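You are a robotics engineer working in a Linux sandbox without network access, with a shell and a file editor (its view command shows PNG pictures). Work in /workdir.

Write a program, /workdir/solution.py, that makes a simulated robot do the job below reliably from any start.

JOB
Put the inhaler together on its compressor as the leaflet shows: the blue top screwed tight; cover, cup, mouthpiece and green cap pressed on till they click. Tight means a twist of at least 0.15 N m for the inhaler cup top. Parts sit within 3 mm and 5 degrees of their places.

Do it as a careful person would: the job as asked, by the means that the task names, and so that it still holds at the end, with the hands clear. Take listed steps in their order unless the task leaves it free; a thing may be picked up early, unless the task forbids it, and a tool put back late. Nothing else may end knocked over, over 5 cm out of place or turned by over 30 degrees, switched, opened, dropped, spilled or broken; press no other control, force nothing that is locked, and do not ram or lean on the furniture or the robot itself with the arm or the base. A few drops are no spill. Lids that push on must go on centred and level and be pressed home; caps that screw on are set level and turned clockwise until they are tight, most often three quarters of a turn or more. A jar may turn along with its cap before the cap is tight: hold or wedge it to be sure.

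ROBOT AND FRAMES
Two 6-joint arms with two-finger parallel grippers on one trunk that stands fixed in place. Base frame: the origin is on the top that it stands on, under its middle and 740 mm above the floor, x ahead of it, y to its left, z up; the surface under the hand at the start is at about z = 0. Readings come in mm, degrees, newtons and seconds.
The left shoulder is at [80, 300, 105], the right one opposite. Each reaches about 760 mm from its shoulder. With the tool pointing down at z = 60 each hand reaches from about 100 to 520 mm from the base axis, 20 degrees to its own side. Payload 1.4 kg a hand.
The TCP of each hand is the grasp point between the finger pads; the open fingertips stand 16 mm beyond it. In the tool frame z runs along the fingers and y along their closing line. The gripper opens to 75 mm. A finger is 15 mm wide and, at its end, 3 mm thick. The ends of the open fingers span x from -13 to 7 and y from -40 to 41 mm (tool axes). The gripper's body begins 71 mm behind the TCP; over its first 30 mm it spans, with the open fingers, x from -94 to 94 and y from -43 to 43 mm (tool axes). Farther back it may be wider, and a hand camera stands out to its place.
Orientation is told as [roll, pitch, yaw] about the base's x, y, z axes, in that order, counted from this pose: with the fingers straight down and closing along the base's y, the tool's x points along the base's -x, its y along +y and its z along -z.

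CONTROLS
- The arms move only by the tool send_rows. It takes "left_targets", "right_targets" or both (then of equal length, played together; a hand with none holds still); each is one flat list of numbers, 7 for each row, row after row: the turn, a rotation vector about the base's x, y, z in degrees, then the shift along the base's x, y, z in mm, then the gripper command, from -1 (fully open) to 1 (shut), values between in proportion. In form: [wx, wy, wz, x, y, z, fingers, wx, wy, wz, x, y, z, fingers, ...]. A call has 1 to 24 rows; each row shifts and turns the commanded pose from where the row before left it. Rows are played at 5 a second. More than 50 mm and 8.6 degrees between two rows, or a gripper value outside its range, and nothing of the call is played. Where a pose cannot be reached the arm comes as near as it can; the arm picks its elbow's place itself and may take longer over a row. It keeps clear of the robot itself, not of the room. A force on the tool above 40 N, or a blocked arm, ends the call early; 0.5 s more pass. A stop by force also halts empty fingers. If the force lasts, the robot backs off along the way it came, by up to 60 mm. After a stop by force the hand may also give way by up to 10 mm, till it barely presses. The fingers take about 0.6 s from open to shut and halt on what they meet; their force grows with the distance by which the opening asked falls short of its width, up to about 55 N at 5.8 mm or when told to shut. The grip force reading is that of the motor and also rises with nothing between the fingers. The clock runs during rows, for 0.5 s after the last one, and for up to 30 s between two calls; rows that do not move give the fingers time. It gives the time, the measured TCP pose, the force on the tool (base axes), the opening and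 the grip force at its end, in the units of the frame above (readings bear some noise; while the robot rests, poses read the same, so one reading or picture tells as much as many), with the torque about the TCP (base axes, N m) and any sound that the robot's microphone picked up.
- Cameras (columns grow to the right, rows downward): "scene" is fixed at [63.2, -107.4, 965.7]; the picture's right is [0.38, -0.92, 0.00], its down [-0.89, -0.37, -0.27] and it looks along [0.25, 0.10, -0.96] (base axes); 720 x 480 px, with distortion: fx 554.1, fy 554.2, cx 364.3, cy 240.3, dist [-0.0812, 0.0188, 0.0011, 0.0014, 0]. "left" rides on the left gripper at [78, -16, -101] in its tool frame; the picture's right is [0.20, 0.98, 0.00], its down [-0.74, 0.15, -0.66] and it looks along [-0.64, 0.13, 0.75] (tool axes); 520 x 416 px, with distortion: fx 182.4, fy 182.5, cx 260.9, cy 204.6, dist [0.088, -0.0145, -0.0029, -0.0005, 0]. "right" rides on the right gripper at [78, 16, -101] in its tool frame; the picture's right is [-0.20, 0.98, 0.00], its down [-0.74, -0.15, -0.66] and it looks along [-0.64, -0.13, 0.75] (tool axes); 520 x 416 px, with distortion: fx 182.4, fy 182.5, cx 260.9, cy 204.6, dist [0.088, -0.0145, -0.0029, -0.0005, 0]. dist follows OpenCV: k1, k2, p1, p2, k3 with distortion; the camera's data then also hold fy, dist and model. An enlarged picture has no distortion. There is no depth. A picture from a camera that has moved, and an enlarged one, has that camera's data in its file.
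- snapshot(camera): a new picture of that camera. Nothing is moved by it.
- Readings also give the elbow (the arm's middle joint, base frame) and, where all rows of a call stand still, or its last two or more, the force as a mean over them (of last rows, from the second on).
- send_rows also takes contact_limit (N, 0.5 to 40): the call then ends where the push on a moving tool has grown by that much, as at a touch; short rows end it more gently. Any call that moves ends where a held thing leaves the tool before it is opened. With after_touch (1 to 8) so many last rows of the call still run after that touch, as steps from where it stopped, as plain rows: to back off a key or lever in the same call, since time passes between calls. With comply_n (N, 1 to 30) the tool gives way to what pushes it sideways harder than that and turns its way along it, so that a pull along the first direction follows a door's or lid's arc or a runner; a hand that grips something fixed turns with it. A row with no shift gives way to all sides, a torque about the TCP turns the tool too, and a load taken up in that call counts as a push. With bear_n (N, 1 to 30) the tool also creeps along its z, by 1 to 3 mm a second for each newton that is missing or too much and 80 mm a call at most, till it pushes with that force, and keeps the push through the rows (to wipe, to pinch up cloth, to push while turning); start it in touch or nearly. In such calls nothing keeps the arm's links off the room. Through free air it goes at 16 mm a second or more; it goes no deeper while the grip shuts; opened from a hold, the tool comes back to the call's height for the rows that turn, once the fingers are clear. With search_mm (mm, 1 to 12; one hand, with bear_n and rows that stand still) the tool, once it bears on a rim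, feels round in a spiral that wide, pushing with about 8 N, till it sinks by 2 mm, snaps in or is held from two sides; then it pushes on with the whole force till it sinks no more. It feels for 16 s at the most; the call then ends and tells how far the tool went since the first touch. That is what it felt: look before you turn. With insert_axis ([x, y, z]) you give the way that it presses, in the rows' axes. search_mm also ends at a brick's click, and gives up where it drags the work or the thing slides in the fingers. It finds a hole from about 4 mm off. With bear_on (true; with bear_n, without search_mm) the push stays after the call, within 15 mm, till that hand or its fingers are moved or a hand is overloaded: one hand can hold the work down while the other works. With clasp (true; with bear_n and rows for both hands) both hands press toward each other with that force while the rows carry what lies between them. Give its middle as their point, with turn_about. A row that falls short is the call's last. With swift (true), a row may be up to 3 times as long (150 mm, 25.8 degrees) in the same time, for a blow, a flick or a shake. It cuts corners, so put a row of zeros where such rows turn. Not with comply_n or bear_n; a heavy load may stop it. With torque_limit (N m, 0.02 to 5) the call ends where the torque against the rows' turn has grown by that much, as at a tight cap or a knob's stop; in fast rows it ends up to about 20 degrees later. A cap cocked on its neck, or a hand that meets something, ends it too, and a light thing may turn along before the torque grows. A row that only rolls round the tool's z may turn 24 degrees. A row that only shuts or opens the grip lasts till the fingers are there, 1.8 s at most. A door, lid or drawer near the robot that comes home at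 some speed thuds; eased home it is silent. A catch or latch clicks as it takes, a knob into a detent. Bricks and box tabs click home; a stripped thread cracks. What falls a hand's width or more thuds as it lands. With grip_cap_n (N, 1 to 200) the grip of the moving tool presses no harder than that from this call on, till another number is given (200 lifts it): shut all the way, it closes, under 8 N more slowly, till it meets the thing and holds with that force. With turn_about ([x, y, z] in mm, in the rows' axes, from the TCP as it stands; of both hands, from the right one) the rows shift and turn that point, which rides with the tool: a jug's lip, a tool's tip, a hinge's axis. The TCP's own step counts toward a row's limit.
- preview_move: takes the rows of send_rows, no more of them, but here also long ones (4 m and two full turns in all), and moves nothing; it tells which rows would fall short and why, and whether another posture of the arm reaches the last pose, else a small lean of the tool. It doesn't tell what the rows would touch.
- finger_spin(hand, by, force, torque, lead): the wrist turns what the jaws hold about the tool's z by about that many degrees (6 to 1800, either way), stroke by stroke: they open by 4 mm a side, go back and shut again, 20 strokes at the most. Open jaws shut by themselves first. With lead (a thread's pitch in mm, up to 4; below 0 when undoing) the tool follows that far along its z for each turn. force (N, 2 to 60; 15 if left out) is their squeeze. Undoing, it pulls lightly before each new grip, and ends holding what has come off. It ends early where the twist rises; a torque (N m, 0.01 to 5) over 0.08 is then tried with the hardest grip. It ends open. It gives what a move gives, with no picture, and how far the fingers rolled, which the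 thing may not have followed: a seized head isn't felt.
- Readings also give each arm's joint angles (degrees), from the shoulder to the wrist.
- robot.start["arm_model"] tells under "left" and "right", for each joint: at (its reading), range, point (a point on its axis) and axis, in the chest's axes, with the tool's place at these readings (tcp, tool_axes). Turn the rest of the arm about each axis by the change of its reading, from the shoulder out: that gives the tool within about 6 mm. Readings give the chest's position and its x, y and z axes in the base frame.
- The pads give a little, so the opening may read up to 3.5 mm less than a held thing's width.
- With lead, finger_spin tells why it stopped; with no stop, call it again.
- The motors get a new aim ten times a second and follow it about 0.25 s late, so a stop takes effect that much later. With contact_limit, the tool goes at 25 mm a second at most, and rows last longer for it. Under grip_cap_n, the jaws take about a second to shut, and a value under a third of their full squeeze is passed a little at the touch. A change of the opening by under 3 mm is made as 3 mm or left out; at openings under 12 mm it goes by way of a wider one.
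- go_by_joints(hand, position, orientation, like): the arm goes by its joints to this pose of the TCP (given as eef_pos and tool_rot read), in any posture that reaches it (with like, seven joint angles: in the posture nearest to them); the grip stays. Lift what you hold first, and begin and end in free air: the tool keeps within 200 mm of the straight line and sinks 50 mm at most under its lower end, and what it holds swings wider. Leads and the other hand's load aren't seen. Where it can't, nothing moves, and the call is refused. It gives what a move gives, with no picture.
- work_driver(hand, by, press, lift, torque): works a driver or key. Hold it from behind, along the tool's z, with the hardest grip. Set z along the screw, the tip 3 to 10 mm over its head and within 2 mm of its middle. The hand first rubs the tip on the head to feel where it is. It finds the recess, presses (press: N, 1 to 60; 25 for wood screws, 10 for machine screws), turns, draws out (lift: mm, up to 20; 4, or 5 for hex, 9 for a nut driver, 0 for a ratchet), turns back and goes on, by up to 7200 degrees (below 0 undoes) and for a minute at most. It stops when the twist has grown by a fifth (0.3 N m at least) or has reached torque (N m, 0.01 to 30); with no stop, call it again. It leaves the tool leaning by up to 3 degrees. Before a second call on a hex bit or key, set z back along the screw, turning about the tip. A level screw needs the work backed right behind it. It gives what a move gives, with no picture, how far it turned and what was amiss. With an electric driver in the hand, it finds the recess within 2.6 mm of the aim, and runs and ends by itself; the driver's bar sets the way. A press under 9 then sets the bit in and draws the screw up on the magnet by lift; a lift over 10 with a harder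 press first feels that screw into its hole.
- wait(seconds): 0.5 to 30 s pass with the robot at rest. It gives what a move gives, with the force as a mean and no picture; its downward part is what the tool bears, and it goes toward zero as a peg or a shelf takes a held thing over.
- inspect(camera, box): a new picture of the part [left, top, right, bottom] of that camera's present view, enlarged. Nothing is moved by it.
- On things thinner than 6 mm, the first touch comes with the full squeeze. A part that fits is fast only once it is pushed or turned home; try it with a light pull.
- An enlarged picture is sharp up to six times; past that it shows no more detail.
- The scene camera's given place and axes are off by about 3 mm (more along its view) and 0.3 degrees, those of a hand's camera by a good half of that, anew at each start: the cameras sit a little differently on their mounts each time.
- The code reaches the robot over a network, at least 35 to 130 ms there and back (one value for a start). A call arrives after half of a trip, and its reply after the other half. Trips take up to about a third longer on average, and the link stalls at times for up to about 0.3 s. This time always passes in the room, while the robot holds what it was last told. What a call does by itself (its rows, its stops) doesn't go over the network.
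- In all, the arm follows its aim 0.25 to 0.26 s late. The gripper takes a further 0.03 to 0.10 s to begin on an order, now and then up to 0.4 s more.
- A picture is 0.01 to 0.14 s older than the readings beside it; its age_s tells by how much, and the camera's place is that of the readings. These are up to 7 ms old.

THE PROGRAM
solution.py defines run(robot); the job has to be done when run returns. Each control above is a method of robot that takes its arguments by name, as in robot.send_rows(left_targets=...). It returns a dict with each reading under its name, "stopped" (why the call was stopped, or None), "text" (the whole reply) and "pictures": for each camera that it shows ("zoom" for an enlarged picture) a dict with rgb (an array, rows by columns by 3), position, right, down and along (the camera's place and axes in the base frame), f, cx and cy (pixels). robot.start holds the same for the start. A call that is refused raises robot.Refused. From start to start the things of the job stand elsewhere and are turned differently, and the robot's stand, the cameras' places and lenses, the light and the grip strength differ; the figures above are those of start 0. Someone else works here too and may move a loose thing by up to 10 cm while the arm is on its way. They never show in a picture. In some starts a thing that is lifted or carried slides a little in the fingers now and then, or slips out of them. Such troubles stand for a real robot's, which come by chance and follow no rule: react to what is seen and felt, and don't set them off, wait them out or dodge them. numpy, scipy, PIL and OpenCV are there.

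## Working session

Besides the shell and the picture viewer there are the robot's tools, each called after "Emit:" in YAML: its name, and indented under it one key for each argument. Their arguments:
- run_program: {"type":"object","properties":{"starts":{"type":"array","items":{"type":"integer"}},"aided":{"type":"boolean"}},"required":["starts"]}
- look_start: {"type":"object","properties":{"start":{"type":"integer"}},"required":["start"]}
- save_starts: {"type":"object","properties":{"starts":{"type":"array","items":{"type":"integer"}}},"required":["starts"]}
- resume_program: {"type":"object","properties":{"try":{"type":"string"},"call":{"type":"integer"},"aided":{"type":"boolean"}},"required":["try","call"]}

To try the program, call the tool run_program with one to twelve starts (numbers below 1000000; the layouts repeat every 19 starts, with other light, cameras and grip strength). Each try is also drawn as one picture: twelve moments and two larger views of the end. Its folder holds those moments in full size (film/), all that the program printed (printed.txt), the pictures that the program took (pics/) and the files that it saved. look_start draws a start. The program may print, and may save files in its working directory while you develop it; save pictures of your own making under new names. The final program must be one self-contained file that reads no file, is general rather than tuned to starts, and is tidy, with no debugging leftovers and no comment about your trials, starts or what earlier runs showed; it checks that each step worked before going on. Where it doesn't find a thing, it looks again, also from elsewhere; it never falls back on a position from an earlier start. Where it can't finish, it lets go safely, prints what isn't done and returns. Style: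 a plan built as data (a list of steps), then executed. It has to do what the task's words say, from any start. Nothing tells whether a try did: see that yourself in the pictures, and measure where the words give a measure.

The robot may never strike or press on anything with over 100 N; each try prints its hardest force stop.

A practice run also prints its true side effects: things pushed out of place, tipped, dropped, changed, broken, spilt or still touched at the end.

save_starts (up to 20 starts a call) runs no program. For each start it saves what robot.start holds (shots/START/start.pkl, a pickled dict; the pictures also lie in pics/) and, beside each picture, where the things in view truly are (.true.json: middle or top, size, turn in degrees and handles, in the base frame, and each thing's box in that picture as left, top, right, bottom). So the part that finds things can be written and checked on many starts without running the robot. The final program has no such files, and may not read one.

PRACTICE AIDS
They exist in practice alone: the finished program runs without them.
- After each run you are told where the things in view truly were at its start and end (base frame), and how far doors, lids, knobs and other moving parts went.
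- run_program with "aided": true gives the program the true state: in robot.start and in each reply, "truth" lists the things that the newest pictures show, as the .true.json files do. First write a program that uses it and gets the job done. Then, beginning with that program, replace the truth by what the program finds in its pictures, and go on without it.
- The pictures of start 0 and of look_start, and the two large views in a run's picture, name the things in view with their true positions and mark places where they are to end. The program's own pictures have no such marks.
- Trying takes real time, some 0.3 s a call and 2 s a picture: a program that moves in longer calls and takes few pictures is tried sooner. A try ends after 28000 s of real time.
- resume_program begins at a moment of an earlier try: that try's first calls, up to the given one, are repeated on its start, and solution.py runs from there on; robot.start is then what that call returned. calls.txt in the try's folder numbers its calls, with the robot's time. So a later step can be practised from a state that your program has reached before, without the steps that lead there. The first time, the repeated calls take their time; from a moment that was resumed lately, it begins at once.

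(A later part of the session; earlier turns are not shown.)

```bash
cd /workdir && cat src/geo.py src/models.py
```

```text
import contextlib
import functools
import itertools
import math
from collections import Counter, namedtuple

import cv2
import numpy as np
from scipy.sparse.csgraph import dijkstra
from scipy.spatial import ConvexHull
from scipy.spatial.transform import Rotation

UP = np.array([0.0, 0.0, 1.0])
TOOL_DOWN = np.diag([-1.0, 1.0, -1.0])
SIDE = {"left": 1.0, "right": -1.0}
OTHER = {"left": "right", "right": "left"}


# ---------------------------------------------------------------- geometry

def unit(v):
    v = np.asarray(v, float)
    return v / max(np.linalg.norm(v), 1e-12)


def turn(rotvec_deg):
    return cv2.Rodrigues(np.radians(np.asarray(rotvec_deg, float)))[0]


def turn_of(R):
    return np.degrees(Rotation.from_matrix(R).as_rotvec())


def angle(a, b):
    return math.degrees(math.atan2(np.linalg.norm(np.cross(a, b)), np.dot(a, b)))


def swing(a, b):
    """The least rotation that takes direction a to direction b."""
    return turn(unit(np.cross(a, b)) * angle(a, b))


def heading(deg):
    return np.array([math.cos(math.radians(deg)), math.sin(math.radians(deg)), 0.0])


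def bearing(v):
    return math.degrees(math.atan2(v[1], v[0]))


def wrap(deg):
    return (deg + 180.0) % 360.0 - 180.0


def spin(axis, deg):
    """Rotations about the x, y or z axis (0, 1, 2) by one angle or an array of them."""
    a = np.radians(deg)
    i, j = (axis + 1) % 3, (axis + 2) % 3
    R = np.zeros(np.shape(a) + (3, 3))
    R[..., axis, axis] = 1.0
    R[..., i, i] = R[..., j, j] = np.cos(a)
    R[..., j, i], R[..., i, j] = np.sin(a), -np.sin(a)
    return R


def pose(R=np.eye(3), p=(0, 0, 0)):
    T = np.zeros(np.broadcast_shapes(np.shape(R)[:-2], np.shape(p)[:-1]) + (4, 4))
    T[..., :3, :3], T[..., :3, 3], T[..., 3, 3] = R, p, 1.0
    return T


def inv(T):
    return pose(T[:3, :3].T, -T[:3, :3].T @ T[:3, 3])


def apply(T, points):
    return np.asarray(points, float) @ T[:3, :3].T + T[:3, 3]


def shifted(T, by):
    return pose(T[..., :3, :3], T[..., :3, 3] + by)


def turned(T, rotvec_deg, about):
    R = turn(rotvec_deg)
    return pose(R @ T[:3, :3], about + R @ (T[:3, 3] - about))


def backed(T, by):
    """The tool drawn back along its fingers."""
    return shifted(T, -by * T[..., :3, 2])


def gap(A, B):
    """Distance (mm) and angle (degrees) between two poses."""
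    return np.linalg.norm(A[:3, 3] - B[:3, 3]), np.linalg.norm(turn_of(A[:3, :3] @ B[:3, :3].T))


def blend(A, B, s):
    return pose(turn(turn_of(B[:3, :3] @ A[:3, :3].T) * s) @ A[:3, :3], A[:3, 3] + (B[:3, 3] - A[:3, 3]) * s)


def axes(z, x_hint):
    z = unit(z)
    x = unit(np.asarray(x_hint, float) - np.dot(x_hint, z) * z)
    return np.column_stack([x, np.cross(z, x), z])


def tool_axes(yaw, lean=0.0):
    """Fingers down with the camera behind them, seen along yaw; then leaning forward by lean."""
    return spin(2, yaw) @ spin(1, np.negative(lean)) @ TOOL_DOWN


def off_segment(points, a, b):
    """Distance of points from the straight piece between a and b."""
    d, span = points - a, b - a
    s = np.clip(np.sum(d * span, -1) / np.sum(span * span, -1), 0, 1)
    return np.linalg.norm(d - s[..., None] * span, axis=-1)


# ---------------------------------------------------------------- arm kinematics

FOOT = {hand: np.array([60.0, 300.0 * s, 105.0]) for hand, s in SIDE.items()}
UPPER_ARM, FOREARM, WRIST_LINK = 264.0, math.hypot(245.0, 60.0), 74.0
FOREARM_RISE = math.degrees(math.atan2(60.0, 245.0))
WRIST_IN_TOOL = np.array([-44.0, 0.0, -166.2])
JOINT_LOW = np.array([-148.0, -88.0, 25.0, -88.0, 15.0, -118.0])
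JOINT_HIGH = np.array([148.0, 118.0, 175.0, 88.0, 165.0, 118.0])
STIFFNESS = np.radians([80.0, 80.0, 80.0, 10.0, 10.0, 10.0])  # N m per degree


def chain(hand, q):
    """Tool pose, joint points and joint axes for six joint angles, or for an array of such."""
    s = SIDE[hand]
    q = np.moveaxis(np.asarray(q, float), -1, 0)
    plane = spin(2, -s * q[0])
    shoulder = FOOT[hand] + 20.0 * plane[..., 0]
    elbow = shoulder + UPPER_ARM * (plane @ spin(1, q[1]))[..., 2]
    knuckle = elbow + FOREARM * (plane @ spin(1, q[1] + q[2] - FOREARM_RISE))[..., 2]
    link = plane @ spin(1, q[1] + q[2] + q[3] - 180.0)
    wrist = knuckle - WRIST_LINK * link[..., 2]
    R = link @ spin(0, s * (q[4] - 90.0)) @ spin(2, s * q[5]) @ TOOL_DOWN
    across = plane[..., 1]
    points = np.stack([shoulder - 20.0 * plane[..., 0], shoulder, elbow, knuckle, wrist, wrist], -2)
    joint_axes = np.stack([-s * plane[..., 2], across, across, across, s * link[..., 0], -s * R[..., 2]], -2)
    return pose(R, wrist - R @ WRIST_IN_TOOL), points, joint_axes


def joints_for(hand, T):
    """Joint angles for tool poses, with the elbow up. A pose that is too far gives a stretched arm."""
    s = SIDE[hand]
    R = T[..., :3, :3]
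    w = T[..., :3, 3] + R @ WRIST_IN_TOOL - FOOT[hand]
    yaw = np.arctan2(w[..., 1], w[..., 0])
    R = spin(2, -np.degrees(yaw)) @ R
    lean = np.arctan2(R[..., 0, 2], -R[..., 2, 2])
    side = np.arcsin(np.clip(R[..., 1, 2], -1, 1))
    r = np.hypot(w[..., 0], w[..., 1]) - 20.0 - WRIST_LINK * np.sin(lean)
    h = w[..., 2] + WRIST_LINK * np.cos(lean)
    d = np.clip(np.hypot(r, h), 20.0, UPPER_ARM + FOREARM - 1e-6)
    q2 = np.arctan2(r, h) - np.arccos((UPPER_ARM ** 2 + d * d - FOREARM ** 2) / (2 * UPPER_ARM * d))
    q3 = math.radians(FOREARM_RISE) + np.arccos((d * d - UPPER_ARM ** 2 - FOREARM ** 2) / (2 * UPPER_ARM * FOREARM))
    ahead = np.cos(lean)[..., None] * R[..., 0, :] + np.sin(lean)[..., None] * R[..., 2, :]
    q6 = np.arctan2(-ahead[..., 1], -ahead[..., 0])
    return np.degrees(np.stack([-s * yaw, q2, q3, math.pi - lean - q2 - q3, math.pi / 2 + s * side, s * q6], -1))


def joint_room(q):
    """Degrees left to the nearest joint limit; below zero where q is out of reach."""
    return np.minimum(q - JOINT_LOW, JOINT_HIGH - q).min(-1)


def joint_rates(hand, q, point=None):
    """For each joint: how a point on the tool shifts (mm) and the tool turns (degrees) per degree."""
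    T, points, joint_axes = chain(hand, q)
    point = T[..., :3, 3] if point is None else point
    return np.concatenate([np.radians(np.cross(joint_axes, point[..., None, :] - points)), joint_axes], -1)


def lead_for(hand, q, force, point=None):
    """By how much the soft joints must be aimed past q to push with a force (N) at a point of the tool."""
    return np.degrees(joint_rates(hand, q, point)[..., :3]) @ force / 1000.0 / STIFFNESS


# ---------------------------------------------------------------- the things of the job (mm)

MAT, WHITE = np.array([-0.23, -0.34, 0.1, 0.12]), np.array([0.0, 0.0, 0.08, 0.11])
PALE_BLUE = np.array([-0.13, -0.16, 0.07, 0.08])
BOARD_TOP, DECK, SOCKET, SPIGOT = 8.0, 75.6, -45.8, 39.9
BOARD_HALF, MAT_HALF = np.array([265.0, 135.0]), np.array([260.0, 130.0])
PITCH = 3.0
PEG = np.array([161.0, 65.0, 0.0])


def corners(*spans):
    return np.array(list(itertools.product(*spans)), float)


def board_shape():
    (x, y), z = MAT_HALF, BOARD_TOP
    lines = [line for s in (1, -1) for line in (((12 - x, s * y, z), (x - 12, s * y, z), (0, s, 0), BRIGHTER_OUT),
                                                ((s * x, 12 - y, z), (s * x, y - 12, z), (s, 0, 0), BRIGHTER_OUT))]
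    return Group([Hull(corners(*np.outer(BOARD_HALF, (-1, 1)), (0, z - 0.3))), Print(UP, lines, spacing=2.0)])


def compressor_shape():
    body = Block((-84.8, -54.8, 10.8), (84.8, 54.8, DECK), 9.0)
    spigot = Lathe([(0, -1, -1), (3.8, -1, -1), (3.8, 0), (3.8, 11.4, 0), (2.0, 13.3, 0), (0, 13.3)])
    socket = Lathe([(0, -1, -1), (15, -1, -1), (15, 0), (15, 8.5), (14, 9.8), (11, 9.8), (10, 8.5), (10, 0), (0, 0)])
    disc = Print(UP, circles=[(np.array([SPIGOT, 0, DECK]), 21.9, CREASE)])
    return Group([body, disc, (spigot, pose(p=(SPIGOT, 0, DECK))), (socket, pose(p=(SOCKET, 0, DECK)))])


def mouthpiece_shape(colour):
    body = Lathe([(0, 16), (11.4, 16, -1), (11.4, 0), (14.45, 0), (14.45, 38), (11, 38), (11, 45.7), (8.3, 45.7),
                  (8.3, 20, -1), (0, 20)])
    spout = Lathe([(0, 9, -1), (9.05, 9, -1), (9.05, 13, 0), (9, 24.8, 0), (7.05, 40.6, 0), (7.05, 48.5), (7.9, 48.5),
                   (7.9, 51.5), (5.9, 51.5), (5.9, 30, -1), (0, 30)])
    placing = pose(axes(spin(1, -18.0)[:, 0], (0, 1, 0)) @ np.diag([1.3, 1, 1]), (0, 0, 22.5))
    return Group([body, (spout, placing)], colour)


def hand_shape(width):
    """The fingers and the gripper's body, in the tool's frame."""
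    sections = ((-5, 6, 16, 2.5), (-19, 7, 0, 5), (-36, 7, -20, 10), (-72, 7, -48, 30), (-95, 7, -56, 30))
    fingers = [Hull([(x, s * (width / 2 + t), z) for back, front, z, thick in pair for x in (back, front)
                     for t in (0, thick)]) for s in (1, -1) for pair in (sections[:3], sections[2:])]
    return Group(fingers + [Hull(corners((-95, 11), (-70, 70), (-54, -90))), Hull(corners((-75, -12), (-32, 32), (-90, -190)))])


def hand_balls(hand):
    """Spheres that fill the shut fingers, the gripper's body and its camera: middle, radius, finger (1, -1 or 0)."""
    rows = ((14.5, 1.5, (5.5, 0.5, -4.5)), (9, 2, (5, -3, -10)), (2, 2.8, (4.5, -5, -14.5)), (-7, 3.7, (3.5, -9, -21)),
            (-18, 5.5, (1.5, -14, -29)), (-31, 9, (-1, -21, -40)), (-46, 14, (-5, -32, -58)), (-58, 12, (-84,)))
    balls = [(x, s * r, z, r, s) for z, r, xs in rows for x in xs for s in (1, -1)]
    balls += [(x, y, -74, 19, 0) for x in (-5, -42, -79) for y in (-33, 0, 33)]
    balls += [(-44, 0, z, 33, 0) for z in (-105, -135, -165)]
    balls += [(x, -SIDE[hand] * x / 5, -112, 11, 0) for x in (5, 25, 45, 65)] + [(88, -SIDE[hand] * 17, -105, 20, 0)]
    return np.array(balls, float)


HAND_BALLS = {hand: hand_balls(hand) for hand in SIDE}
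FINGERTIPS = 30  # so many of the spheres come first
LINK_BALLS = np.array([np.r_[np.eye(6)[k] * (1 - s) + np.eye(6)[k + 1] * s, radius]
                       for k, radius, count in ((1, 46, 6), (2, 46, 6), (3, 40, 2)) for s in np.arange(count) / count])


def hand_middles(hand, T, width):
    """Where the hand's spheres lie, for one or many tool poses and openings."""
    balls = HAND_BALLS[hand]
    local = balls[:, :3] + np.multiply.outer(np.divide(width, 2), np.outer(balls[:, 4], (0, 1, 0)))
    return local @ np.swapaxes(T[..., :3, :3], -1, -2) + T[..., None, :3, 3]


class Part:
    """A loose part: its shape, where the fingers can hold it and how it sits on the compressor.

    bands: (radius, from, to) of its straight walls; seat: its pose on the compressor; squeeze: the grip (N);
    rests: (turn, height, likelihood) of its ways to lie. Heights over the seat: clear, of what stands there;
    sink, of the rim that takes it; rise, of where it rests before it is pressed or screwed home.
    """

    def __init__(self, shape, bands, seat, sink, squeeze, rests, clicks=False, play=14.0, length=0.0, stroke=0,
                 rise=1.0, clear=0.0):
        self.shape, self.bands, self.seat, self.sink, self.squeeze = shape, bands, seat, sink, squeeze
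        self.round, self.clicks, self.play = isinstance(shape, Lathe), clicks, play
        self.length, self.stroke, self.rise, self.clear = length, stroke, rise, max(clear, sink)
        self.flips = [np.eye(4)] + [pose(spin(1, 180), UP * length)] * (self.round and length > 0)
        self.points = np.unique(np.vstack(shape.pieces).round(1), axis=0)
        self.rests = [(R, -(self.points @ R[2]).min(), likely) for R, likely in rests]


def on_deck(x, height, yaw=0.0):
    return pose(spin(2, yaw), (x, 0, DECK + height))


def rests_of(steady, *others):
    return [(spin(1, tilt), 1.0 if tilt in steady else 0.0) for tilt in (*steady, *others)]


PARTS = {
    "filter": Part(Lathe([(0, 0), (8.2, 0), (9.3, 1.3), (9.3, 20.7), (8.2, 22), (0, 22)], np.array([0.08, 0.53, 0.1, 0.17])),
                   [(9.3, 1.5, 20.5)], on_deck(SOCKET, 0), 10.0, 8.0, rests_of((0, 90)), length=22.0),
    "cover": Part(Lathe([(0, 23), (15.5, 23, -1), (15.5, 0), (18.5, 0), (18.5, 22.7), (16.5, 25.9), (0, 25.9)],
                        np.array([-0.035, -0.055, 0.07, 0.1])),
                  [(18.5, 0, 22.5)], on_deck(SOCKET, 0), 10.0, 25.0, rests_of((0,), 90, 180), clicks=True, clear=22.0),
    "cup": Part(Lathe([(0, 0), (16.7, 0), (18.9, 2), (18.9, 38), (17.2, 38, 0), (17.2, 47, 0), (16.5, 48), (15.5, 48),
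                       (15.5, 20, -1), (0, 20)], np.array([-0.07, -0.08, 0.11, 0.17]), clear=True),
                [(18.9, 2, 38)], on_deck(SPIGOT, 0), 13.0, 25.0, rests_of((0, 90), 180), clicks=True, play=22.0),
    "cone": Part(Lathe([(0, 0), (12.7, 0), (12.7, 1, 0), (7.6, 8.2), (7.45, 21, 0), (6, 28.3, 0), (6, 44.7), (5.1, 46), (0, 46)],
                       np.array([0.58, 0.87, 0.25, 0.3])),
                 [(6.0, 29, 44.5)], on_deck(SPIGOT, 16.4), 32.0, 12.0, rests_of((0,), 98.5)),
    "top": Part(Lathe([(0, 12), (18.5, 12, -1), (18.5, 0), (21.8, 0), (21.8, 14), (14.4, 22), (14.4, 26), (11.35, 26), (11.35, 40.4),
                       (10.3, 42.1), (8.8, 42.1), (8.8, 20, -1), (0, 20)], np.array([-0.62, -0.64, 0.27, 0.24])),
                [(21.8, 0, 14), (11.35, 26, 40.4)], on_deck(SPIGOT, 39.4), 9.5, 25.0, rests_of((0,), 90, 110.5, 180), stroke=75, rise=9.0, clear=23.0),
    "mouthpiece": Part(mouthpiece_shape(np.array([0.01, 0.02, 0.08, 0.12])),
                       [(14.45, 0, 38), (11.0, 38, 45.7)], on_deck(SPIGOT, 65.4, -90), 16.0, 25.0,
                       [(spin(1, 90) @ spin(2, s * 85.3), 1.0) for s in (1, -1)] + rests_of((), 0, 41), clicks=True, play=10.0, length=45.7, rise=7.0),
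    "cap": Part(Lathe([(0, 10), (11.3, 10, -1), (11.3, 0), (14.4, 0), (14.4, 10.8), (13.1, 13.2), (0, 13.2)],
                      np.array([-0.7, 0.07, 0.3, 0.22])),
                [(14.4, 0, 10.8)], on_deck(SPIGOT, 103.4), 8.0, 25.0, rests_of((0,), 90, 180), clicks=True),
}
SHAPES = {
    "board": board_shape(),
    "peg": Lathe([(0, 8, -1), (10, 8, -1), (10, 21, -1), (0, 21)]),
    "plates": Group([Hull(corners((20, 100), (200 * s, 400 * s), (0, 10))) for s in (1, -1)]),
    "compressor": compressor_shape(),
    "leaflet": Hull([(x, y, z) for x in (-230, 230) for y, z in ((-2, 0), (120, 268), (195, 0), (195, 268))]),
    **{name: part.shape for name, part in PARTS.items()},
}


class World:
    """Where the things are believed to be. Parts that are fitted follow the compressor."""

    def __init__(self):
        self.places, self.fitted, self.handled, self.doubted = {"plates": np.eye(4)}, [], Counter(), set()

    def put(self, name, T):
        if name in PARTS:
            points = apply(T, PARTS[name].points)
            T = shifted(T, UP * max(0.0, np.max(BOARD_TOP * (self.inside_board(points) > 3) - points[:, 2]) - 0.7))
        self.places[name] = T
        self.doubted.discard(name)
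        if name == "board":
            self.places["peg"] = T @ pose(p=PEG)
        if name == "compressor":
            self.places.update({part: self.seat(part) for part in self.fitted})

    def seat(self, name):
        return self.places["compressor"] @ PARTS[name].seat

    def on_seat(self, name):
        """Whether a part was last seen on its seat, however high and however turned."""
        if name not in self.places or "compressor" not in self.places:
            return False
        x, y, z = apply(inv(self.seat(name)), self.places[name][:3, 3])
        return math.hypot(x, y) < 6 and -6 < z < PARTS[name].sink + 4

    def stands(self, name, high):
        """Whether a part was last seen upright on its seat, and no higher than this."""
        if not self.on_seat(name):
            return False
        off = inv(self.seat(name)) @ self.places[name]
        return math.hypot(*off[:2, 3]) < 3 and off[2, 3] < high and angle(off[:3, 2], UP) < 7

    def yaw_left(self, name, T):
        """By how much a part at pose T has yet to turn clockwise."""
        return 0.0 if PARTS[name].round else wrap(bearing(T[:3, 0]) - bearing(self.seat(name)[:3, 0]))

    def is_home(self, name):
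        return self.stands(name, 2.8) and abs(self.yaw_left(name, self.places[name])) < 4

    def righted(self, name):
        """Where a part is. One that stands on its seat is upright and centred, whatever the picture says."""
        T = self.places[name]
        if not self.stands(name, PARTS[name].sink + 3):
            return T
        seat = self.seat(name)[:3, 3]
        return pose(levelled(T)[:3, :3], seat + UP * max(0.0, T[2, 3] - seat[2]))

    def things(self, skip=()):
        return [(SHAPES[name], T) for name, T in self.places.items() if name not in skip]

    def inside_board(self, point):
        """How far a point lies within the board's outline."""
        return (BOARD_HALF - np.abs(apply(inv(self.places["board"]), point)[..., :2])).min(-1)

    def off_board(self, point):
        """The way from a point out over the board's nearest edge."""
        local = apply(inv(self.places["board"]), point)[:2]
        k = np.argmin(BOARD_HALF - np.abs(local))
        return self.places["board"][:3, k] * np.sign(local[k])

    def level(self, point):
        """The height of what lies under a point."""
        return DECK if point[2] > DECK else BOARD_TOP * np.clip(0.75 + self.inside_board(point) / 20.0, 0, 1)

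    def room(self, points, skip=()):
        """Distance from each point to the table and the things on it."""
        room = points[..., 2].copy()
        for shape, T in self.things(skip):
            near = np.sum((points - apply(T, shape.centre)) ** 2, -1) < (shape.radius + 65.0) ** 2
            room[near] = np.minimum(room[near], shape.depth(apply(inv(T), points[near])))
        return room
```

```bash
cd /workdir && cat src/arm.py
```

```text
# ---------------------------------------------------------------- the arms

class Setback(Exception):
    """A move or a step did not go as planned."""


class Rig:
    """The robot with its latest readings and what it has heard."""

    def __init__(self, robot):
        self.robot, self.readings, self.clicks = robot, dict(robot.start), 0
        self.arms = {hand: Arm(self, hand) for hand in SIDE}

    def call(self, control, **arguments):
        reply = getattr(self.robot, control)(**arguments)
        self.readings.update(reply)
        for hand, arm in self.arms.items():
            if f"{hand}_eef_pos" in reply:
                arm.update()
        heard = str(reply.get("heard"))
        self.clicks += ("snap" in heard or "click" in heard) - ("pop" in heard)
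        return reply

    def picture(self, camera, box=None):
        if box is None:
            reply = self.call("snapshot", camera=camera)
        else:
            reply = self.call("inspect", camera=camera, box=[float(b) for b in box])
        return next(iter(reply["pictures"].values()))


class Arm:
    """One arm. It is aimed past its goal by the slack that friction leaves in each joint.

    error holds what pictures have taught about it: an offset for each joint's reading and a shift.
    """

    def __init__(self, rig, hand):
        self.rig, self.hand = rig, hand
        self.update()
        self.aim, self.width, self.held = self.q, 75.0, None
        self.slack, self.droop = np.array([0.38, 0.7, 0.85, 0.85, 0.5, 0.5]), np.array([0, 0.1, 0.1, 0.1, 0, 0])
        self.error, self.doubt = np.zeros(9), np.diag([0.8, 0.6, 0.8, 1.5, 1.5, 2.5, 4.0, 4.0, 2.0]) ** 2

    def read(self, name):
        return self.rig.readings[f"{self.hand}_{name}"]

    def update(self):
        turning = Rotation.from_euler("xyz", self.read("tool_rot"), degrees=True).as_matrix()
        self.told = pose(turning @ TOOL_DOWN, self.read("eef_pos"))

    @property
    def q(self):
        return joints_for(self.hand, self.told)

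    @property
    def tool(self):
        return self.tool_at(self.q)

    def tool_at(self, q):
        return shifted(chain(self.hand, q + self.error[:6])[0], self.error[6:])

    def joints_at(self, T):
        return joints_for(self.hand, shifted(T, -self.error[6:])) - self.error[:6]

    def take_aim(self):
        """Make the commanded pose known again, after the start or a stop."""
        q = np.clip(self.q, JOINT_LOW, JOINT_HIGH)
        T = chain(self.hand, q)[0]
        angles = Rotation.from_matrix(T[:3, :3] @ TOOL_DOWN).as_euler("xyz", degrees=True)
        with contextlib.suppress(self.rig.robot.Refused):
            self.rig.call("go_by_joints", hand=self.hand, position=T[:3, 3].tolist(), orientation=angles.tolist())
            self.aim = q

    def play(self, aims, last_width=None, **options):
        """Send the joints' aims, one row each, or more where the step is too long for one."""
        aims = np.vstack([self.aim, np.clip(aims, JOINT_LOW, JOINT_HIGH)])
        rows = []
        for a, b in zip(aims, aims[1:]):
            far, wide = gap(*chain(self.hand, [a, b])[0])
            tools = chain(self.hand, np.linspace(a, b, 2 + int(max(far / 44.0, wide / 7.6))))[0]
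            rows += [np.r_[turn_of(B[:3, :3] @ A[:3, :3].T), B[:3, 3] - A[:3, 3], 1.0 - self.width / 37.5]
                     for A, B in zip(tools, tools[1:])]
        if last_width is not None:
            self.width = last_width
            rows += [np.r_[np.zeros(6), 1.0 - last_width / 37.5]] * 2
        for k in range(0, len(rows), 24):
            targets = {f"{self.hand}_targets": np.ravel(rows[k:k + 24]).tolist()}
            stopped = self.rig.call("send_rows", **targets, **options)["stopped"]
            if stopped:
                self.take_aim()
                raise Setback(f"the {self.hand} arm stopped: {stopped}")
        self.aim = aims[-1]

    def follow(self, corners, pace=1.0, lead=0.0, **options):
        """Go through joint postures, easing in and out."""
        path = np.vstack([self.q, corners])
        path = np.vstack([np.linspace(a, b, 6)[:-1] for a, b in zip(path, path[1:])] + [path[-1]])
        tools = chain(self.hand, path)[0]
        length = np.r_[0, np.cumsum([max(np.divide(gap(A, B), (26.0, 4.5))) + 1e-9 for A, B in zip(tools, tools[1:])])]
        s = np.linspace(0, 1, int(length[-1] / pace + 2 * math.sqrt(length[-1] / pace)) + 3)
        s = (s + s * s * (3 - 2 * s)) / 2
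        goals = np.column_stack([np.interp(s * length[-1], length, joint) for joint in path.T])
        ways, stuck = [np.zeros(6)], goals[0]
        for goal in goals[1:]:
            moved = np.abs(goal - stuck) > 0.06
            ways.append(np.where(moved, np.sign(goal - stuck), ways[-1]))
            stuck = np.where(moved, goal, stuck)
        aims = goals + np.array(ways) * self.slack - self.droop + np.outer(s, np.broadcast_to(lead, 6))
        self.doubt = self.doubt + DRIFT * min(1.0, 0.015 + length[-1] / 16)
        self.play(np.vstack([aims[1:], aims[-1], aims[-1]]), **options)
        return ways[-1] * (np.abs(goals[-1] - goals[-3]) > 0.15)

    def go(self, corners, pace=1.0):
        """Follow a way through free air and learn the joints' slack from where they come to rest."""
        way = self.follow(corners, pace)
        goal = np.atleast_2d(corners)[-1]
        miss = self.q - goal
        if np.abs(miss).max() > 3.5 or gap(self.tool, self.tool_at(goal))[0] > 14:
            self.take_aim()
            raise Setback(f"the {self.hand} arm fell short")
        miss = np.clip(miss, -0.6, 0.6)
        self.slack, self.droop = self.slack - 0.1 * miss * way, self.droop + 0.1 * miss * np.abs(way)

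    def line(self, *tools):
        """Joint postures along straight lines through these tool poses."""
        tools = [self.tool, *tools]
        way = self.joints_at(np.array([blend(A, B, s) for A, B in zip(tools, tools[1:]) for s in (1 / 3, 2 / 3, 1)]))
        if joint_room(way).min() < -1.5:
            raise Setback(f"out of the {self.hand} arm's reach")
        return way

    def rates(self, point):
        """How far a point of the tool shifts for a degree of each joint."""
        return joint_rates(self.hand, self.q, apply(self.told, point))[:, :3]

    def trim(self, point, goal, within):
        """Bring a point of the tool to a goal with short pulses, stronger ones for a joint that sticks."""
        share, weights, boost = np.array([0, 0.6, 0.35, 1, 1, 0]), np.array([1, 1, 0.15]), np.zeros(6)
        for _ in range(8):
            q, miss = self.q, goal - apply(self.tool, point)
            miss[2] *= abs(miss[2]) > 2.0
            if np.linalg.norm(miss) < within:
                break
            rates = self.rates(point) * weights
            shared = rates.T * share
            step = share * (shared.T @ np.linalg.solve(shared @ shared.T + 0.01 * np.eye(3), miss * weights))
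            step = step * (np.abs(step) * np.linalg.norm(rates, axis=1) > 0.22) / max(1.0, np.abs(step).max() / 1.2)
            way = np.sign(step)
            self.play(q + step - self.droop + np.outer([1.0, 1.0, 1.0, 0.3, 0.3], way * (self.slack + boost)))
            boost += np.clip(0.6 * (q + step - self.q) * way, -0.15, 0.2)

    def dip(self, point, depth):
        """Lower a point of the tool by the shoulder alone. Friction holds the other joints, so it keeps its line."""
        turning = np.r_[np.linspace(0, depth / -self.rates(point)[1, 2], 7)[[0, 1, 2, 3, 4, 5, 6, 6, 6]]]
        self.play(self.q - self.droop + np.outer(turning + self.slack[1], np.eye(6)[1]))

    def stir(self, point, sideways, down):
        """Urge a point of the tool round in a circle and then down (N), on top of the push that it has."""
        forces = [heading(a) * sideways for a in range(0, 361, 45)] + [-UP * down * s for s in (0, 0.5, 1, 1, 0.5, 0, 0)]
        leads = np.array([lead_for(self.hand, self.q, force, apply(self.told, point)) for force in forces])
        self.play(self.aim + leads + np.tanh(leads / 0.2) * self.slack)

    def check_hold(self):
        """Make sure by the fingers' opening that the part is still between them."""
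        held = self.held
        if not -4.5 < self.read("opening") - held.width < 2.5:
            self.held = None
            raise Setback(f"the {held.name} isn't in the hand")

    def fingers(self, width, force=None):
        """Open or shut the fingers and wait till they stand still."""
        self.play([self.q - self.droop], min(width, 75.0), **({} if force is None else {"grip_cap_n": force}))
        for _ in range(4 if force else 0):
            before = self.read("opening")
            self.play([self.aim])
            if abs(self.read("opening") - before) < 0.3:
                break


DRIFT = np.diag([0.25, 0.25, 0.3, 0.7, 0.9, 1.4, 1.5, 1.5, 1.5]) ** 2
PARKED = {hand: joints_for(hand, pose(tool_axes(70 * s, 10), (130, 490 * s, 150))) for hand, s in SIDE.items()}
```

```bash
cd /workdir && cat src/plan.py
```

```text
# ---------------------------------------------------------------- planning holds and ways

STANDOFF, HOVER, FULL_PUSH = 42.0, 12.0, 24.0
FINGER_ENDS = np.array([(7.0, 0, 16), (-6.0, 0, 16)])
STEP = 15
TURNS = pose(spin(2, np.arange(0.0, 360.0, STEP)))


def dislike(value, needed, ample):
    """Nothing where a margin is ample, rising steeply to where it is just enough, and endless below that."""
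    lack = np.clip((ample - value) / (ample - needed), 0, 1)
    return np.where(value < needed, np.inf, lack ** 2 + 3 * lack ** 8)


def pad_margin(points):
    """How far points in the tool's frame lie within the outline of the finger pads."""
    x, z = points[..., 0], points[..., 2]
    return np.min([7 - x, 16 - z, (x + 19 - 0.875 * z) / 1.33, z + 12], 0)


class Holds:
    """The ways to hold a part across its axis. tools[k, turn] are in the part's frame."""

    def __init__(self, part):
        found, stoutest = [], max(band[0] for band in part.bands)
        for (radius, low, high), lean in itertools.product(part.bands, range(-170, 181, 10)):
            R, wall = tool_axes(0, lean), np.outer(np.arange(low + 0.5, high - 0.5, 0.5), UP)
            for height in np.arange(low - 12, high + 16, np.clip((high - low) / 12, 1.0, 3.0 if part.round else 1.5)):
                tcps = corners(np.arange(-14, 15.0), [0], [height])
                touch = np.min([np.clip((pad_margin((wall - tcps[:, None] + UP * off) @ R) - 0.5) / 4, 0, 1).sum(1) * 0.5
                                for off in (-1.5, 1.5)], 0)
                beyond = ((tcps[:, None] + FINGER_ENDS @ R.T)[..., 0] * np.sign(lean)).max(1)
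                touch *= (beyond < 0.73 * stoutest) | (abs(R[0, 2]) < 0.6)
                k = np.argmax(np.minimum(touch, 13) - 0.12 * np.abs(tcps[:, 0] + 3 * R[0, 0]))
                if touch[k] > 1.0:
                    found.append((pose(R, tcps[k]), 2 * radius, 1.5 * dislike(touch[k], 0.0, 11.0)))
        for s, beyond in itertools.product((1, -1) if part.length else (), (0.45 * stoutest, 0.7 * stoutest)):
            found.append((pose(axes((1, 0, 0), (0, s, 0)), (beyond - 16, 0, part.length / 2)), part.length, 1.0))
        tools, self.widths, costs = map(np.array, zip(*found))
        self.tools, self.costs = TURNS @ tools[:, None], costs[:, None]

        def room(opened, off=0.0):
            middles = hand_middles("left", self.tools[:, :1] if part.round else self.tools, self.widths[:, None] + opened)
            return (part.shape.depth(middles + UP * off) - HAND_BALLS["left"][:, 3]).min(-1) + np.zeros(len(TURNS))

        self.costs = self.costs + np.where((room(0.0) < -0.3) | (room(part.play) < 1.5), np.inf, 0.0)
        self.costs += 0.8 * sum(np.minimum(room(0.0, off), room(0.0, -off)) < -0.3 for off in (1.0, 2.0))
        self.costs += 0.0 if part.round else dislike(room(part.play), 0.5, 4.5)
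        usable = np.isfinite(self.costs).any(1)
        self.tools, self.widths, self.costs = self.tools[usable], self.widths[usable], self.costs[usable]


HOLDS = functools.lru_cache(None)(lambda name: Holds(PARTS[name]))


def robot_room(arm, points):
    """Distance from points to the robot's pole, its feet and its other arm."""
    other = arm.rig.arms[OTHER[arm.hand]]
    T, joints, _ = chain(other.hand, other.q)
    rods = [(np.zeros(3), UP * 1000, 30), (np.zeros(3), UP, 55), *((foot * (1, 1, 0), foot, 45) for foot in FOOT.values()),
            (joints[1], joints[2], 48), (joints[2], joints[3], 48), (joints[3], joints[4], 45),
            (joints[4], apply(T, (-35, 0, -70)), 62), (apply(T, (-20, 0, -70)), apply(T, (0, 0, -10)), 45),
            (joints[4], apply(T, (88, 0, -105)), 38)]
    return np.min([off_segment(points, a, b) - radius for a, b, radius in rods], 0)


def clearance(world, arm, q, width, skip=()):
    """The room left round the fingertips and round the rest of the arm, for many postures."""
    T, joints, _ = chain(arm.hand, q + arm.error[:6])
    hand, links = hand_middles(arm.hand, T, width) + arm.error[6:], LINK_BALLS[6:, :6] @ joints
    radii = np.r_[HAND_BALLS[arm.hand][:, 3], LINK_BALLS[6:, 6]]
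    room = world.room(np.concatenate([hand, links], -2), skip) - radii
    own = np.minimum(robot_room(arm, hand[:, FINGERTIPS - 2:]), off_segment(hand[:, FINGERTIPS - 2:], joints[:, None, 1], joints[:, None, 2]) - 45)
    own = np.concatenate([own, robot_room(arm, links[:, 3:]) - 10], 1) - np.r_[radii[FINGERTIPS - 2:-8], radii[-5:]]
    return room[:, :FINGERTIPS].min(1), np.minimum(room[:, FINGERTIPS:].min(1), own.min(1) - 8)


def camera_height(tool):
    return tool[..., 2, :] @ (78.0, 0.0, -101.0, 1.0)


def strain(world, arm, name, P, costs, lift=25.0, pressing=False):
    """The costs of the holds, grown by how awkward each is for a part at pose P; endless where the arm can't."""
    part, holds = PARTS[name], HOLDS(name)
    tools = P @ holds.tools
    slope = np.abs(tools[..., 2, 1])
    cost = np.where((slope < 0.45) & (tools[..., 2, 2] < 0.1), costs + 8 * slope ** 2, np.inf)

    def add(judge):
        live = np.isfinite(cost)
        if live.any():
            cost[live] += judge(tools[live], np.broadcast_to(holds.widths[:, None], live.shape)[live])

    def reach(T, _):
        q = arm.joints_at(T)
        ends = backed(T, STANDOFF), shifted(T, UP * lift)
        spare = np.min([joint_room(q)] + [joint_room(arm.joints_at(end)) + 2 for end in ends], 0)
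        toll = dislike(spare, 2.5, 14.0) + 0.3 * dislike(q[:, 2], 30.0, 70.0) + 0.4 * (1 + T[:, 2, 2])
        if P[2, 3] > DECK - 6:
            toll += dislike(camera_height(T) - DECK, -70.0, 30.0)
        if pressing:
            lead = lead_for(arm.hand, q, -UP * FULL_PUSH)
            toll += dislike(joint_room(q + lead), -6.0, 8.0) + np.abs(lead).max(1) / 40
        return toll

    def room(opened, back, needed):
        def judge(T, width):
            tips, rest = clearance(world, arm, arm.joints_at(backed(T, back)), width + opened, (name,))
            return (dislike(tips, needed, needed + 6.0) + dislike(rest, 2.5, 24.0)) / 2
        return judge

    for judge in (reach, room(part.play, 0.0, -0.5), room(0.0, 0.0, -0.5), room(part.play, STANDOFF / 2, 1.5),
                  room(part.play, STANDOFF, 1.5)):
        add(judge)
    return cost


def swept(cost, steps):
    """The worst that each hold meets while its part is turned clockwise on its seat by some steps."""
    return np.max([np.roll(cost, k, -1) for k in range(steps + 1)], 0)


def free_spots(world, name, count=4):
    """Roomy, flat places for setting a part down on its way."""
    grid = corners(np.arange(170.0, 430.0, 10.0), np.arange(-260.0, 261.0, 10.0), [0]).reshape(26, 53, 3)
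    room = np.min([np.minimum(SHAPES[n].depth(apply(inv(T), grid + UP * 20)), 90) for n, T in world.places.items()
                   if n not in (name, "board", "plates")], 0)
    score = np.where(np.abs(world.inside_board(grid)) > PARTS[name].shape.radius + 8, room, 0)
    spots = [grid[i, j] for value, i, j in peaks(score - 0.06 * np.abs(grid[..., 1]), count, 9) if value > 35]
    return [spot + UP * world.level(spot) for spot in spots]


Move = namedtuple("Move", "arm hold width start pick goal final sweep", defaults=[0.0])


def table_stops(world, name):
    """The poses in which a part may be set down on its way."""
    part = PARTS[name]
    for spot, (R, height, steady) in itertools.product(free_spots(world, name), part.rests):
        for yaw in range(0, 360 * bool(steady), 360 if part.round and R[2, 2] > 0.99 else 45):
            P = pose(spin(2, yaw) @ R, spot + UP * height)
            yield shifted(P, (spot - apply(P, part.shape.centre)) * (1, 1, 0))


def plan_move(world, arms, name, set_aside=False):
    """The first move of the best series that takes a part to its seat, if need be with stops for a new hold.

    The part may arrive turned any way; the less it has to turn clockwise afterwards, the better.
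    """
    part, holds, stop_cost = PARTS[name], HOLDS(name), 3.0 + world.handled[name] / 2
    steps = np.arange(len(TURNS))
    turning = np.where(steps < 23, steps / 10, 0.3) * (not part.round)

    def strains(P, costs=holds.costs, **options):
        return np.array([strain(world, arm, name, P, costs, **options) for arm in arms])

    def merged(cost):
        return cost.min(-1, keepdims=True) if part.round else cost

    holder = next((a for a, arm in enumerate(arms) if arm.held), None)
    if holder is None:
        starts = [world.righted(name) @ flip for flip in part.flips]
        tables = [strains(P) for P in starts]
    else:
        starts, tables = [arms[holder].tool @ arms[holder].held.grip], [np.full((len(arms), *holds.costs.shape), np.inf)]
        tables[0][holder][arms[holder].held.hold] = 0.0
    stations, seat = starts + [world.seat(name)], len(starts)
    arrival = strains(stations[seat], 0.0, lift=part.clear + HOVER, pressing=part.clicks and part.round)
    arrival = swept(arrival, part.stroke // STEP)
    tables.append(holds.costs + np.min([np.roll(arrival, -k, -1) + turning[k] for k in steps], 0))
    taking, fitting = merged(np.min(tables[:seat], 0)), merged(tables[seat])
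    direct = (taking + fitting).min()
    if set_aside or direct > taking.min() + fitting.min() + stop_cost or not np.isfinite(direct):
        stations += table_stops(world, name)
        tables += map(strains, stations[seat + 1:])
    flat = np.array([merged(table).ravel() for table in tables])
    legs = np.array([(row + flat).min(1) for row in flat]) + stop_cost
    left, following = dijkstra(np.where(np.isfinite(legs), legs, 0), indices=seat, return_predecessors=True)
    start = np.argmin(left[:seat])
    to = seat + 1 + np.argmin(np.r_[legs[start, seat + 1:], np.inf]) if set_aside else following[start]
    if not seat <= to < len(stations) or not np.isfinite(legs[start, to]):
        raise Setback(f"no way to take the {name} to its place")
    a, k, both = np.unravel_index(np.argmin(flat[start] + flat[to]), fitting.shape)
    first, last = (tables[s][a, k].argmin() if part.round else both for s in (start, to))
    if to == seat:
        last = np.argmin(arrival[a, k] + np.roll(turning, first))
    pick, place = stations[start] @ holds.tools[k, first], stations[to] @ holds.tools[k, last]
    goal = place @ inv(pick) @ stations[start]
    return Move(arms[a], (k, first), holds.widths[k], stations[start], pick, goal, to == seat)


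def plan_turn(world, arms, name):
    """A hold from above on a part that stands on its seat, to turn it clockwise as far as it has to go, or can."""
    part, holds, P = PARTS[name], HOLDS(name), world.righted(name)
    way = 195.0 if part.stroke else (world.yaw_left(name, P) + 20) % 360 - 20
    stout = np.where(np.isclose(holds.widths, 2 * part.bands[0][0]), 0.0, np.inf)[:, None]
    own = holds.costs + 2.5 * part.clicks * (1 + holds.tools[..., 2, 2])
    needed = max(0, math.ceil((way - 4) / STEP))
    best = (np.inf,)
    for arm in arms:
        cost = strain(world, arm, name, pose(P[:3, :3], world.seat(name)[:3, 3]), stout, pressing=part.clicks)
        for steps in range(min(needed, 1), needed + 1):
            total = own + swept(cost, steps) - 0.35 * steps - 2.0 * (steps == needed and part.clicks)
            hold = np.unravel_index(np.argmin(total), total.shape)
            best = min(best, (total[hold], arm, hold, steps), key=lambda b: b[0])
    if len(best) == 1:
        raise Setback(f"no way to take hold of the {name} on its seat")
    _, arm, hold, steps = best
    sweep = way if steps == needed else STEP * steps
    return Move(arm, hold, holds.widths[hold[0]], P, P @ holds.tools[hold], turned(P, -UP * sweep, P[:3, 3]),
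                steps == needed, sweep)


def route(world, arm, goal, wanted=22.0):
    """Corners of a way through free air to a posture, with whatever the hand holds."""
    start, skip = arm.q, (arm.held.name,) if arm.held else ()
    weights = np.array([1.3, 1.2, 1.0, 0.7, 0.6, 0.4])

    def room(q):
        tips, rest = clearance(world, arm, q, arm.width if not arm.held else arm.held.width, skip)
        if arm.held:
            T = arm.tool_at(q) @ arm.held.grip
            points = PARTS[arm.held.name].points[::4] @ np.swapaxes(T[:, :3, :3], 1, 2) + T[:, None, :3, 3]
            tips = np.minimum(tips, world.room(points, skip).min(1))
        return np.min([tips, rest, arm.tool_at(q)[:, 2, 3] - 75], 0)

    ends = np.array([start, goal])
    end_room, end_places = room(ends), arm.tool_at(ends)[:, :3, 3]

    def free(q):
        away = np.linalg.norm(arm.tool_at(q)[:, None, :3, 3] - end_places, axis=-1)
        return room(q) >= np.minimum(wanted, (end_room - 3.0 + wanted / 60 * np.maximum(away - 8, 0)).min(1))

    rng = np.random.default_rng(1)
    nodes = start + (goal - start) * rng.choice([0, 0, 0.25, 0.5, 0.75, 1, 1], (500, 1))
    nodes = nodes + rng.normal(size=nodes.shape) * rng.choice([6, 14, 28], (500, 1)) - (0, 8, 4, 4, 0, 0)
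    nodes = np.vstack([arm.joints_at(shifted(arm.tool_at(ends), UP * rise)) for rise in (30, 60, 100)] + [nodes])
    nodes = np.clip(nodes, JOINT_LOW + 3, JOINT_HIGH - 3)
    nodes = np.vstack([ends, nodes[free(nodes)][:160]])
    lengths = np.linalg.norm((nodes[:, None] - nodes) * weights, axis=-1) + 12.0
    checked = set()
    for _ in range(400):
        _, following = dijkstra(lengths, indices=1, return_predecessors=True)
        path = [0]
        while path[-1] > 1 or len(path) == 1:
            path.append(following[path[-1]])
        if path[-1] < 0:
            break
        for a, b in zip(path, path[1:]):
            if (a, b) not in checked and not free(np.linspace(nodes[a], nodes[b], int(lengths[a, b] / 1.5))).all():
                lengths[a, b] = lengths[b, a] = 0
                break
            checked.add((a, b))
        else:
            return nodes[path[1:]]
    if wanted > 5:
        return route(world, arm, goal, wanted / 2)
    raise Setback(f"no free way for the {arm.hand} arm")
```

```bash
cd /workdir && cat src/eyes.py
```

```text
# ---------------------------------------------------------------- looking

FOUND = 0.45
FINDING_ORDER = ("cone", "cap", "top", "filter", "mouthpiece", "cover", "cup")
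WORK_AREA = corners(range(125, 500, 25), range(-425, 426, 25), (20, 70))


def robot_screen(hand, q, width=75.0):
    T, joints, _ = chain(hand, q)
    middles = np.vstack([hand_middles(hand, T, width), LINK_BALLS[:, :6] @ joints, FOOT[hand], FOOT[hand] - 60 * UP])
    return Balls(np.column_stack([middles, np.r_[HAND_BALLS[hand][:, 3], LINK_BALLS[:, 6], 50, 45]])), np.eye(4)


def around(point, reach):
    return point + corners(*[(-reach, reach)] * 3)


def nearest_turn(P, like):
    """A round part's pose, turned about its own axis to be most like another."""
    return pose(swing(like[:3, 2], P[:3, 2]) @ like[:3, :3], P[:3, 3])


class Eyes:
    """Takes pictures, and from them keeps the world and the arms' errors up to date."""

    def __init__(self, rig, world):
        self.rig, self.world = rig, world
        self.lenses = {camera: View(pic) for camera, pic in rig.robot.start["pictures"].items()}
        self.casts = {camera: np.zeros(3, np.float32) for camera in self.lenses}
        self.mounts = {hand: inv(arm.told) @ self.lenses[hand].told for hand, arm in rig.arms.items()}

    def view(self, camera, points=None):
        """A new picture, enlarged on some points if they are given."""
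        lens = self.place(camera, self.lenses[camera])
        view = View(self.rig.picture(camera, None if points is None else lens.box(points)), self.casts[camera])
        if camera in SIDE:
            self.rig.arms[camera].told = view.told @ inv(self.mounts[camera])
        return self.place(camera, view)

    def place(self, camera, view):
        """Give a view its best known pose, and the parts of the robot that stand before it."""
        arms = self.rig.arms
        view.T = arms[camera].tool @ self.mounts[camera] if camera in arms else self.lenses[camera].T
        view.screens = [(hand_shape(arm.read("opening")), arm.tool) for arm in arms.values()]
        view.screens += [robot_screen(hand, arm.q, arm.read("opening")) for hand, arm in arms.items() if hand != camera]
        return view

    def obstacles(self, skip=()):
        """What may hide an edge: the things that stand about, and those in the hands."""
        held = [(SHAPES[arm.held.name], arm.tool @ arm.held.grip) for arm in self.rig.arms.values()
                if arm.held and arm.held.name not in skip]
        return self.world.things(skip=(*skip, "board", "leaflet", "plates")) + held

    def balance(self, camera, view):
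        cast = colour_cast(view, self.world)
        self.casts[camera] = self.casts[camera] + cast
        view.features -= cast

    def correct(self, arm, items, others, pivot, noise, enough=0.4, sign=-1.0):
        """Learn an arm's error from things that its camera sees (sign -1), or that it holds (sign 1)."""
        rates = np.vstack([joint_rates(arm.hand, arm.q, pivot), np.eye(3, 6)]).T
        sight = np.r_[unit(pivot - items[0][0].eye), 0, 0, 0]
        noise = np.diag(np.repeat(noise, 3)) ** 2 + np.outer(sight, sight) * (0.005 * math.dist(pivot, items[0][0].eye)) ** 2
        spread = rates @ arm.doubt @ rates.T + noise
        sizes, ways = np.linalg.eigh(spread)
        result = fit(items, (ways * np.sqrt(sizes)).T, pivot, others, searches=3)
        if result.support < enough or result.count < 25:
            return False
        gain = arm.doubt @ rates.T @ np.linalg.inv(spread)
        arm.error = arm.error + sign * gain @ np.r_[apply(result.move, pivot) - pivot, turn_of(result.move[:3, :3])]
        arm.doubt = arm.doubt - gain @ (spread - result.spread) @ gain.T
        return True

    def get_bearings(self, arm):
        """A wide picture from the hand, set right by the things in it."""
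        world, view = self.world, self.view(arm.hand)
        loose = [name for name in ("board", *PARTS) if name in world.places and name not in (*world.fitted, "cup")]
        items = [(view, SHAPES[name], world.places[name], 1.0 if name == "board" else 0.5) for name in loose]
        items += assembly_items([view], world, world.places["compressor"]) if "compressor" in world.places else []
        others = self.obstacles(skip=(*loose, "compressor", *world.fitted))
        for _ in range(2):
            if self.correct(arm, items, others, apply(arm.tool, (0, 0, STANDOFF)), (1.2, 0.3)):
                break
            arm.doubt = arm.doubt + 3 * DRIFT
        self.balance(arm.hand, self.place(arm.hand, view))
        return view

    def sight_assembly(self, arm, name, points):
        """Set an arm right by the compressor, with a close picture of some points. Gives that picture."""
        world = self.world
        views = [self.get_bearings(arm), self.view(arm.hand, points())]
        if arm.held:
            self.check_grip(arm, views[1])
        items = assembly_items(views, world, world.places["compressor"])
        pivot = world.seat(name)[:3, 3] + UP * PARTS[name].sink
        if not self.correct(arm, items, self.obstacles(skip=("compressor", *world.fitted)), pivot, (0.2, 0.2), 0.3):
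            world.doubted.add("compressor")
            raise Setback("the compressor isn't where it was")
        return self.place(arm.hand, views[1])

    def overview(self, points):
        """The scene camera's picture of the compressor and some points, set right by the compressor; or None."""
        T = self.world.places["compressor"]
        view = self.view("scene", np.vstack([apply(T, corners((-88, 88), (-58, 58), [DECK])), points]))
        result = fit(assembly_items([view], self.world, T), motions_of(np.diag([2, 2, 0.3]), [UP]), T[:3, 3],
                     self.obstacles(skip=("compressor", *self.world.fitted)))
        view.T = inv(result.move) @ view.T
        return view if result.support > 0.55 and result.count > 40 else None

    def sight_seat(self, arm, name):
        """Bring the known places of a held part and of its seat into agreement with the pictures."""
        def held():
            return apply(arm.tool @ arm.held.grip, PARTS[name].points)

        self.sight_assembly(arm, name, lambda: np.vstack([held(), around(self.world.seat(name)[:3, 3], 18)]))
        view = self.overview(held())
        if view and view.sees(held()).mean() > 0.5:
            T = arm.tool @ arm.held.grip
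            self.correct(arm, [(view, SHAPES[name], T, 1.0)], self.obstacles(skip=(name,)), T[:3, 3], (0.6, 0.8), sign=1.0)

    def check_grip(self, arm, view=None):
        """See how the part sits between the fingers; it may have slid."""
        name, part = arm.held.name, PARTS[arm.held.name]
        arm.check_hold()
        view = view or self.view(arm.hand, apply(arm.tool @ arm.held.grip, part.points * 1.3))
        tool = arm.tool
        T, (x, y, z) = tool @ arm.held.grip, tool[:3, :3].T
        results = []
        for slide in (1.0, 3.0):
            turns = [x * 1.2, y * 5.0 * slide, z * 1.2] + ([] if part.round else [T[:3, 2] * 4.0])
            results.append(fit([(view, part.shape, T, 1.0)], motions_of([x * 2.2 * slide, y * 1.2, z * 2.2 * slide], turns),
                               tool[:3, 3], self.obstacles(skip=(name,))))
        result = results[1] if results[1].support > results[0].support + 0.07 else results[0]
        if result.support > 0.25:
            arm.held = arm.held._replace(grip=inv(tool) @ result.move @ T)

    def check_part(self, arm, name):
        """Look closely at a part that the hand is about to take; False if it isn't where it was."""
        if self.world.on_seat(name):
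            self.check_seat(arm, name)
            return True
        self.get_bearings(arm)
        part, T = PARTS[name], self.world.places[name]
        spot = apply(T, part.shape.centre)
        sighting = recognise(self.view(arm.hand, around(spot, part.shape.radius)), self.world, name, spot, [T], 20.0)
        if sighting.score < FOUND:
            del self.world.places[name]
            return False
        found = max((sighting.T @ flip for flip in part.flips), key=lambda P: P[:3, 2] @ T[:3, 2])
        self.world.put(name, nearest_turn(found, T) if part.round else found)
        return True

    def find_on_seat(self, view, name):
        """Look for a part on its seat or just above it."""
        part, seat, best = PARTS[name], self.world.seat(name), Sighting(None, 0.25)
        motions = motions_of(np.diag([1.0, 1.0, 2.5]), list(np.eye(3)[:2] * 3.0) + ([] if part.round else [UP * 6.0]))
        if part.round:
            seats = [seat]
        elif self.world.on_seat(name):
            seats = [pose(levelled(self.world.places[name])[:3, :3], seat[:3, 3])]
        else:
            seats = seat @ TURNS
        for T, rise in itertools.product(seats, np.arange(0, part.sink + 1, 5.0)):
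            T = shifted(T, UP * rise)
            result = fit([(view, part.shape, T, 1.0)], motions, T[:3, 3], self.obstacles(skip=(name,)))
            score = result.support * min(1.0, result.count / 20) - 0.003 * rise
            best = max(best, Sighting(result.move @ T, score), key=lambda s: s.score)
        return best

    def check_seat(self, arm, name):
        """Look how a part that has been let go sits on the compressor."""
        points = apply(self.world.seat(name), PARTS[name].points)
        view = self.sight_assembly(arm, name, lambda: np.vstack([points - UP * 12, points + UP * 12]))
        sighting = self.find_on_seat(view, name)
        if sighting.T is None:
            self.world.places.pop(name, None)
            raise Setback(f"the {name} isn't on its seat")
        T = self.world.places.get(name, sighting.T)
        self.world.put(name, nearest_turn(sighting.T, T) if PARTS[name].round else sighting.T)

    def survey(self, camera, names):
        """Look for things from where a camera stands."""
        world, arm = self.world, self.rig.arms.get(camera)
        wide = self.get_bearings(arm) if arm and "board" in world.places else self.view(camera)
        if "board" not in world.places:
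            found = find_board(wide)
            if not found:
                return
            world.put("board", found[0])
            self.lenses[camera].T = wide.T = found[1] @ wide.T
            self.balance(camera, wide)
        if "compressor" in names:
            self.find_compressor(camera, wide)
        if "compressor" in world.places:
            if "leaflet" not in world.places:
                world.put("leaflet", find_leaflet(wide, world))
            for name in [name for name in FINDING_ORDER if name in names]:
                self.find_part(camera, wide, name)

    def find_compressor(self, camera, wide):
        world, fits = self.world, []
        guesses = [T for name, T in world.places.items() if name == "compressor"] + compressor_guesses(wide)
        for middle in guesses[:1 + ("compressor" in world.places)]:
            view = self.view(camera, apply(middle, corners((-110, 110), (-80, 80), (0, 90 + 15 * len(world.fitted)))))
            for T in guesses:
                result = fit(assembly_items([view], world, T), motions_of(np.diag([4, 4, 0.5]), [UP * 3]), T[:3, 3])
                T = levelled(result.move @ T)
                fits.append((result, T, view.sees(apply(T, corners((SOCKET, SPIGOT), (-10, 10), [DECK + 5]))).all()))
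        most = max(result.count for result, _, _ in fits) + 1
        score, T, whole = max(((result.support * min(1.0, 0.3 + result.count / most), T, whole)
                               for result, T, whole in fits), key=lambda f: f[0])
        if score > 0.5 and whole:
            world.put("compressor", T)

    def find_part(self, camera, wide, name):
        world, best = self.world, Sighting(None, FOUND)
        if name in world.handled:
            sighting = self.find_on_seat(self.view(camera, around(world.seat(name)[:3, 3] + UP * 20, 42)), name)
            best = max(best, sighting._replace(score=sighting.score + 0.1), key=lambda s: s.score)
        for height in (20.0, DECK + 12) if name in world.handled else (20.0,):
            for spot in part_spots(wide, world, name, height):
                if best.score < 0.58:
                    best = max(best, recognise(self.view(camera, around(spot, 42)), world, name, spot), key=lambda s: s.score)
        if best.T is not None:
            world.put(name, best.T)
```

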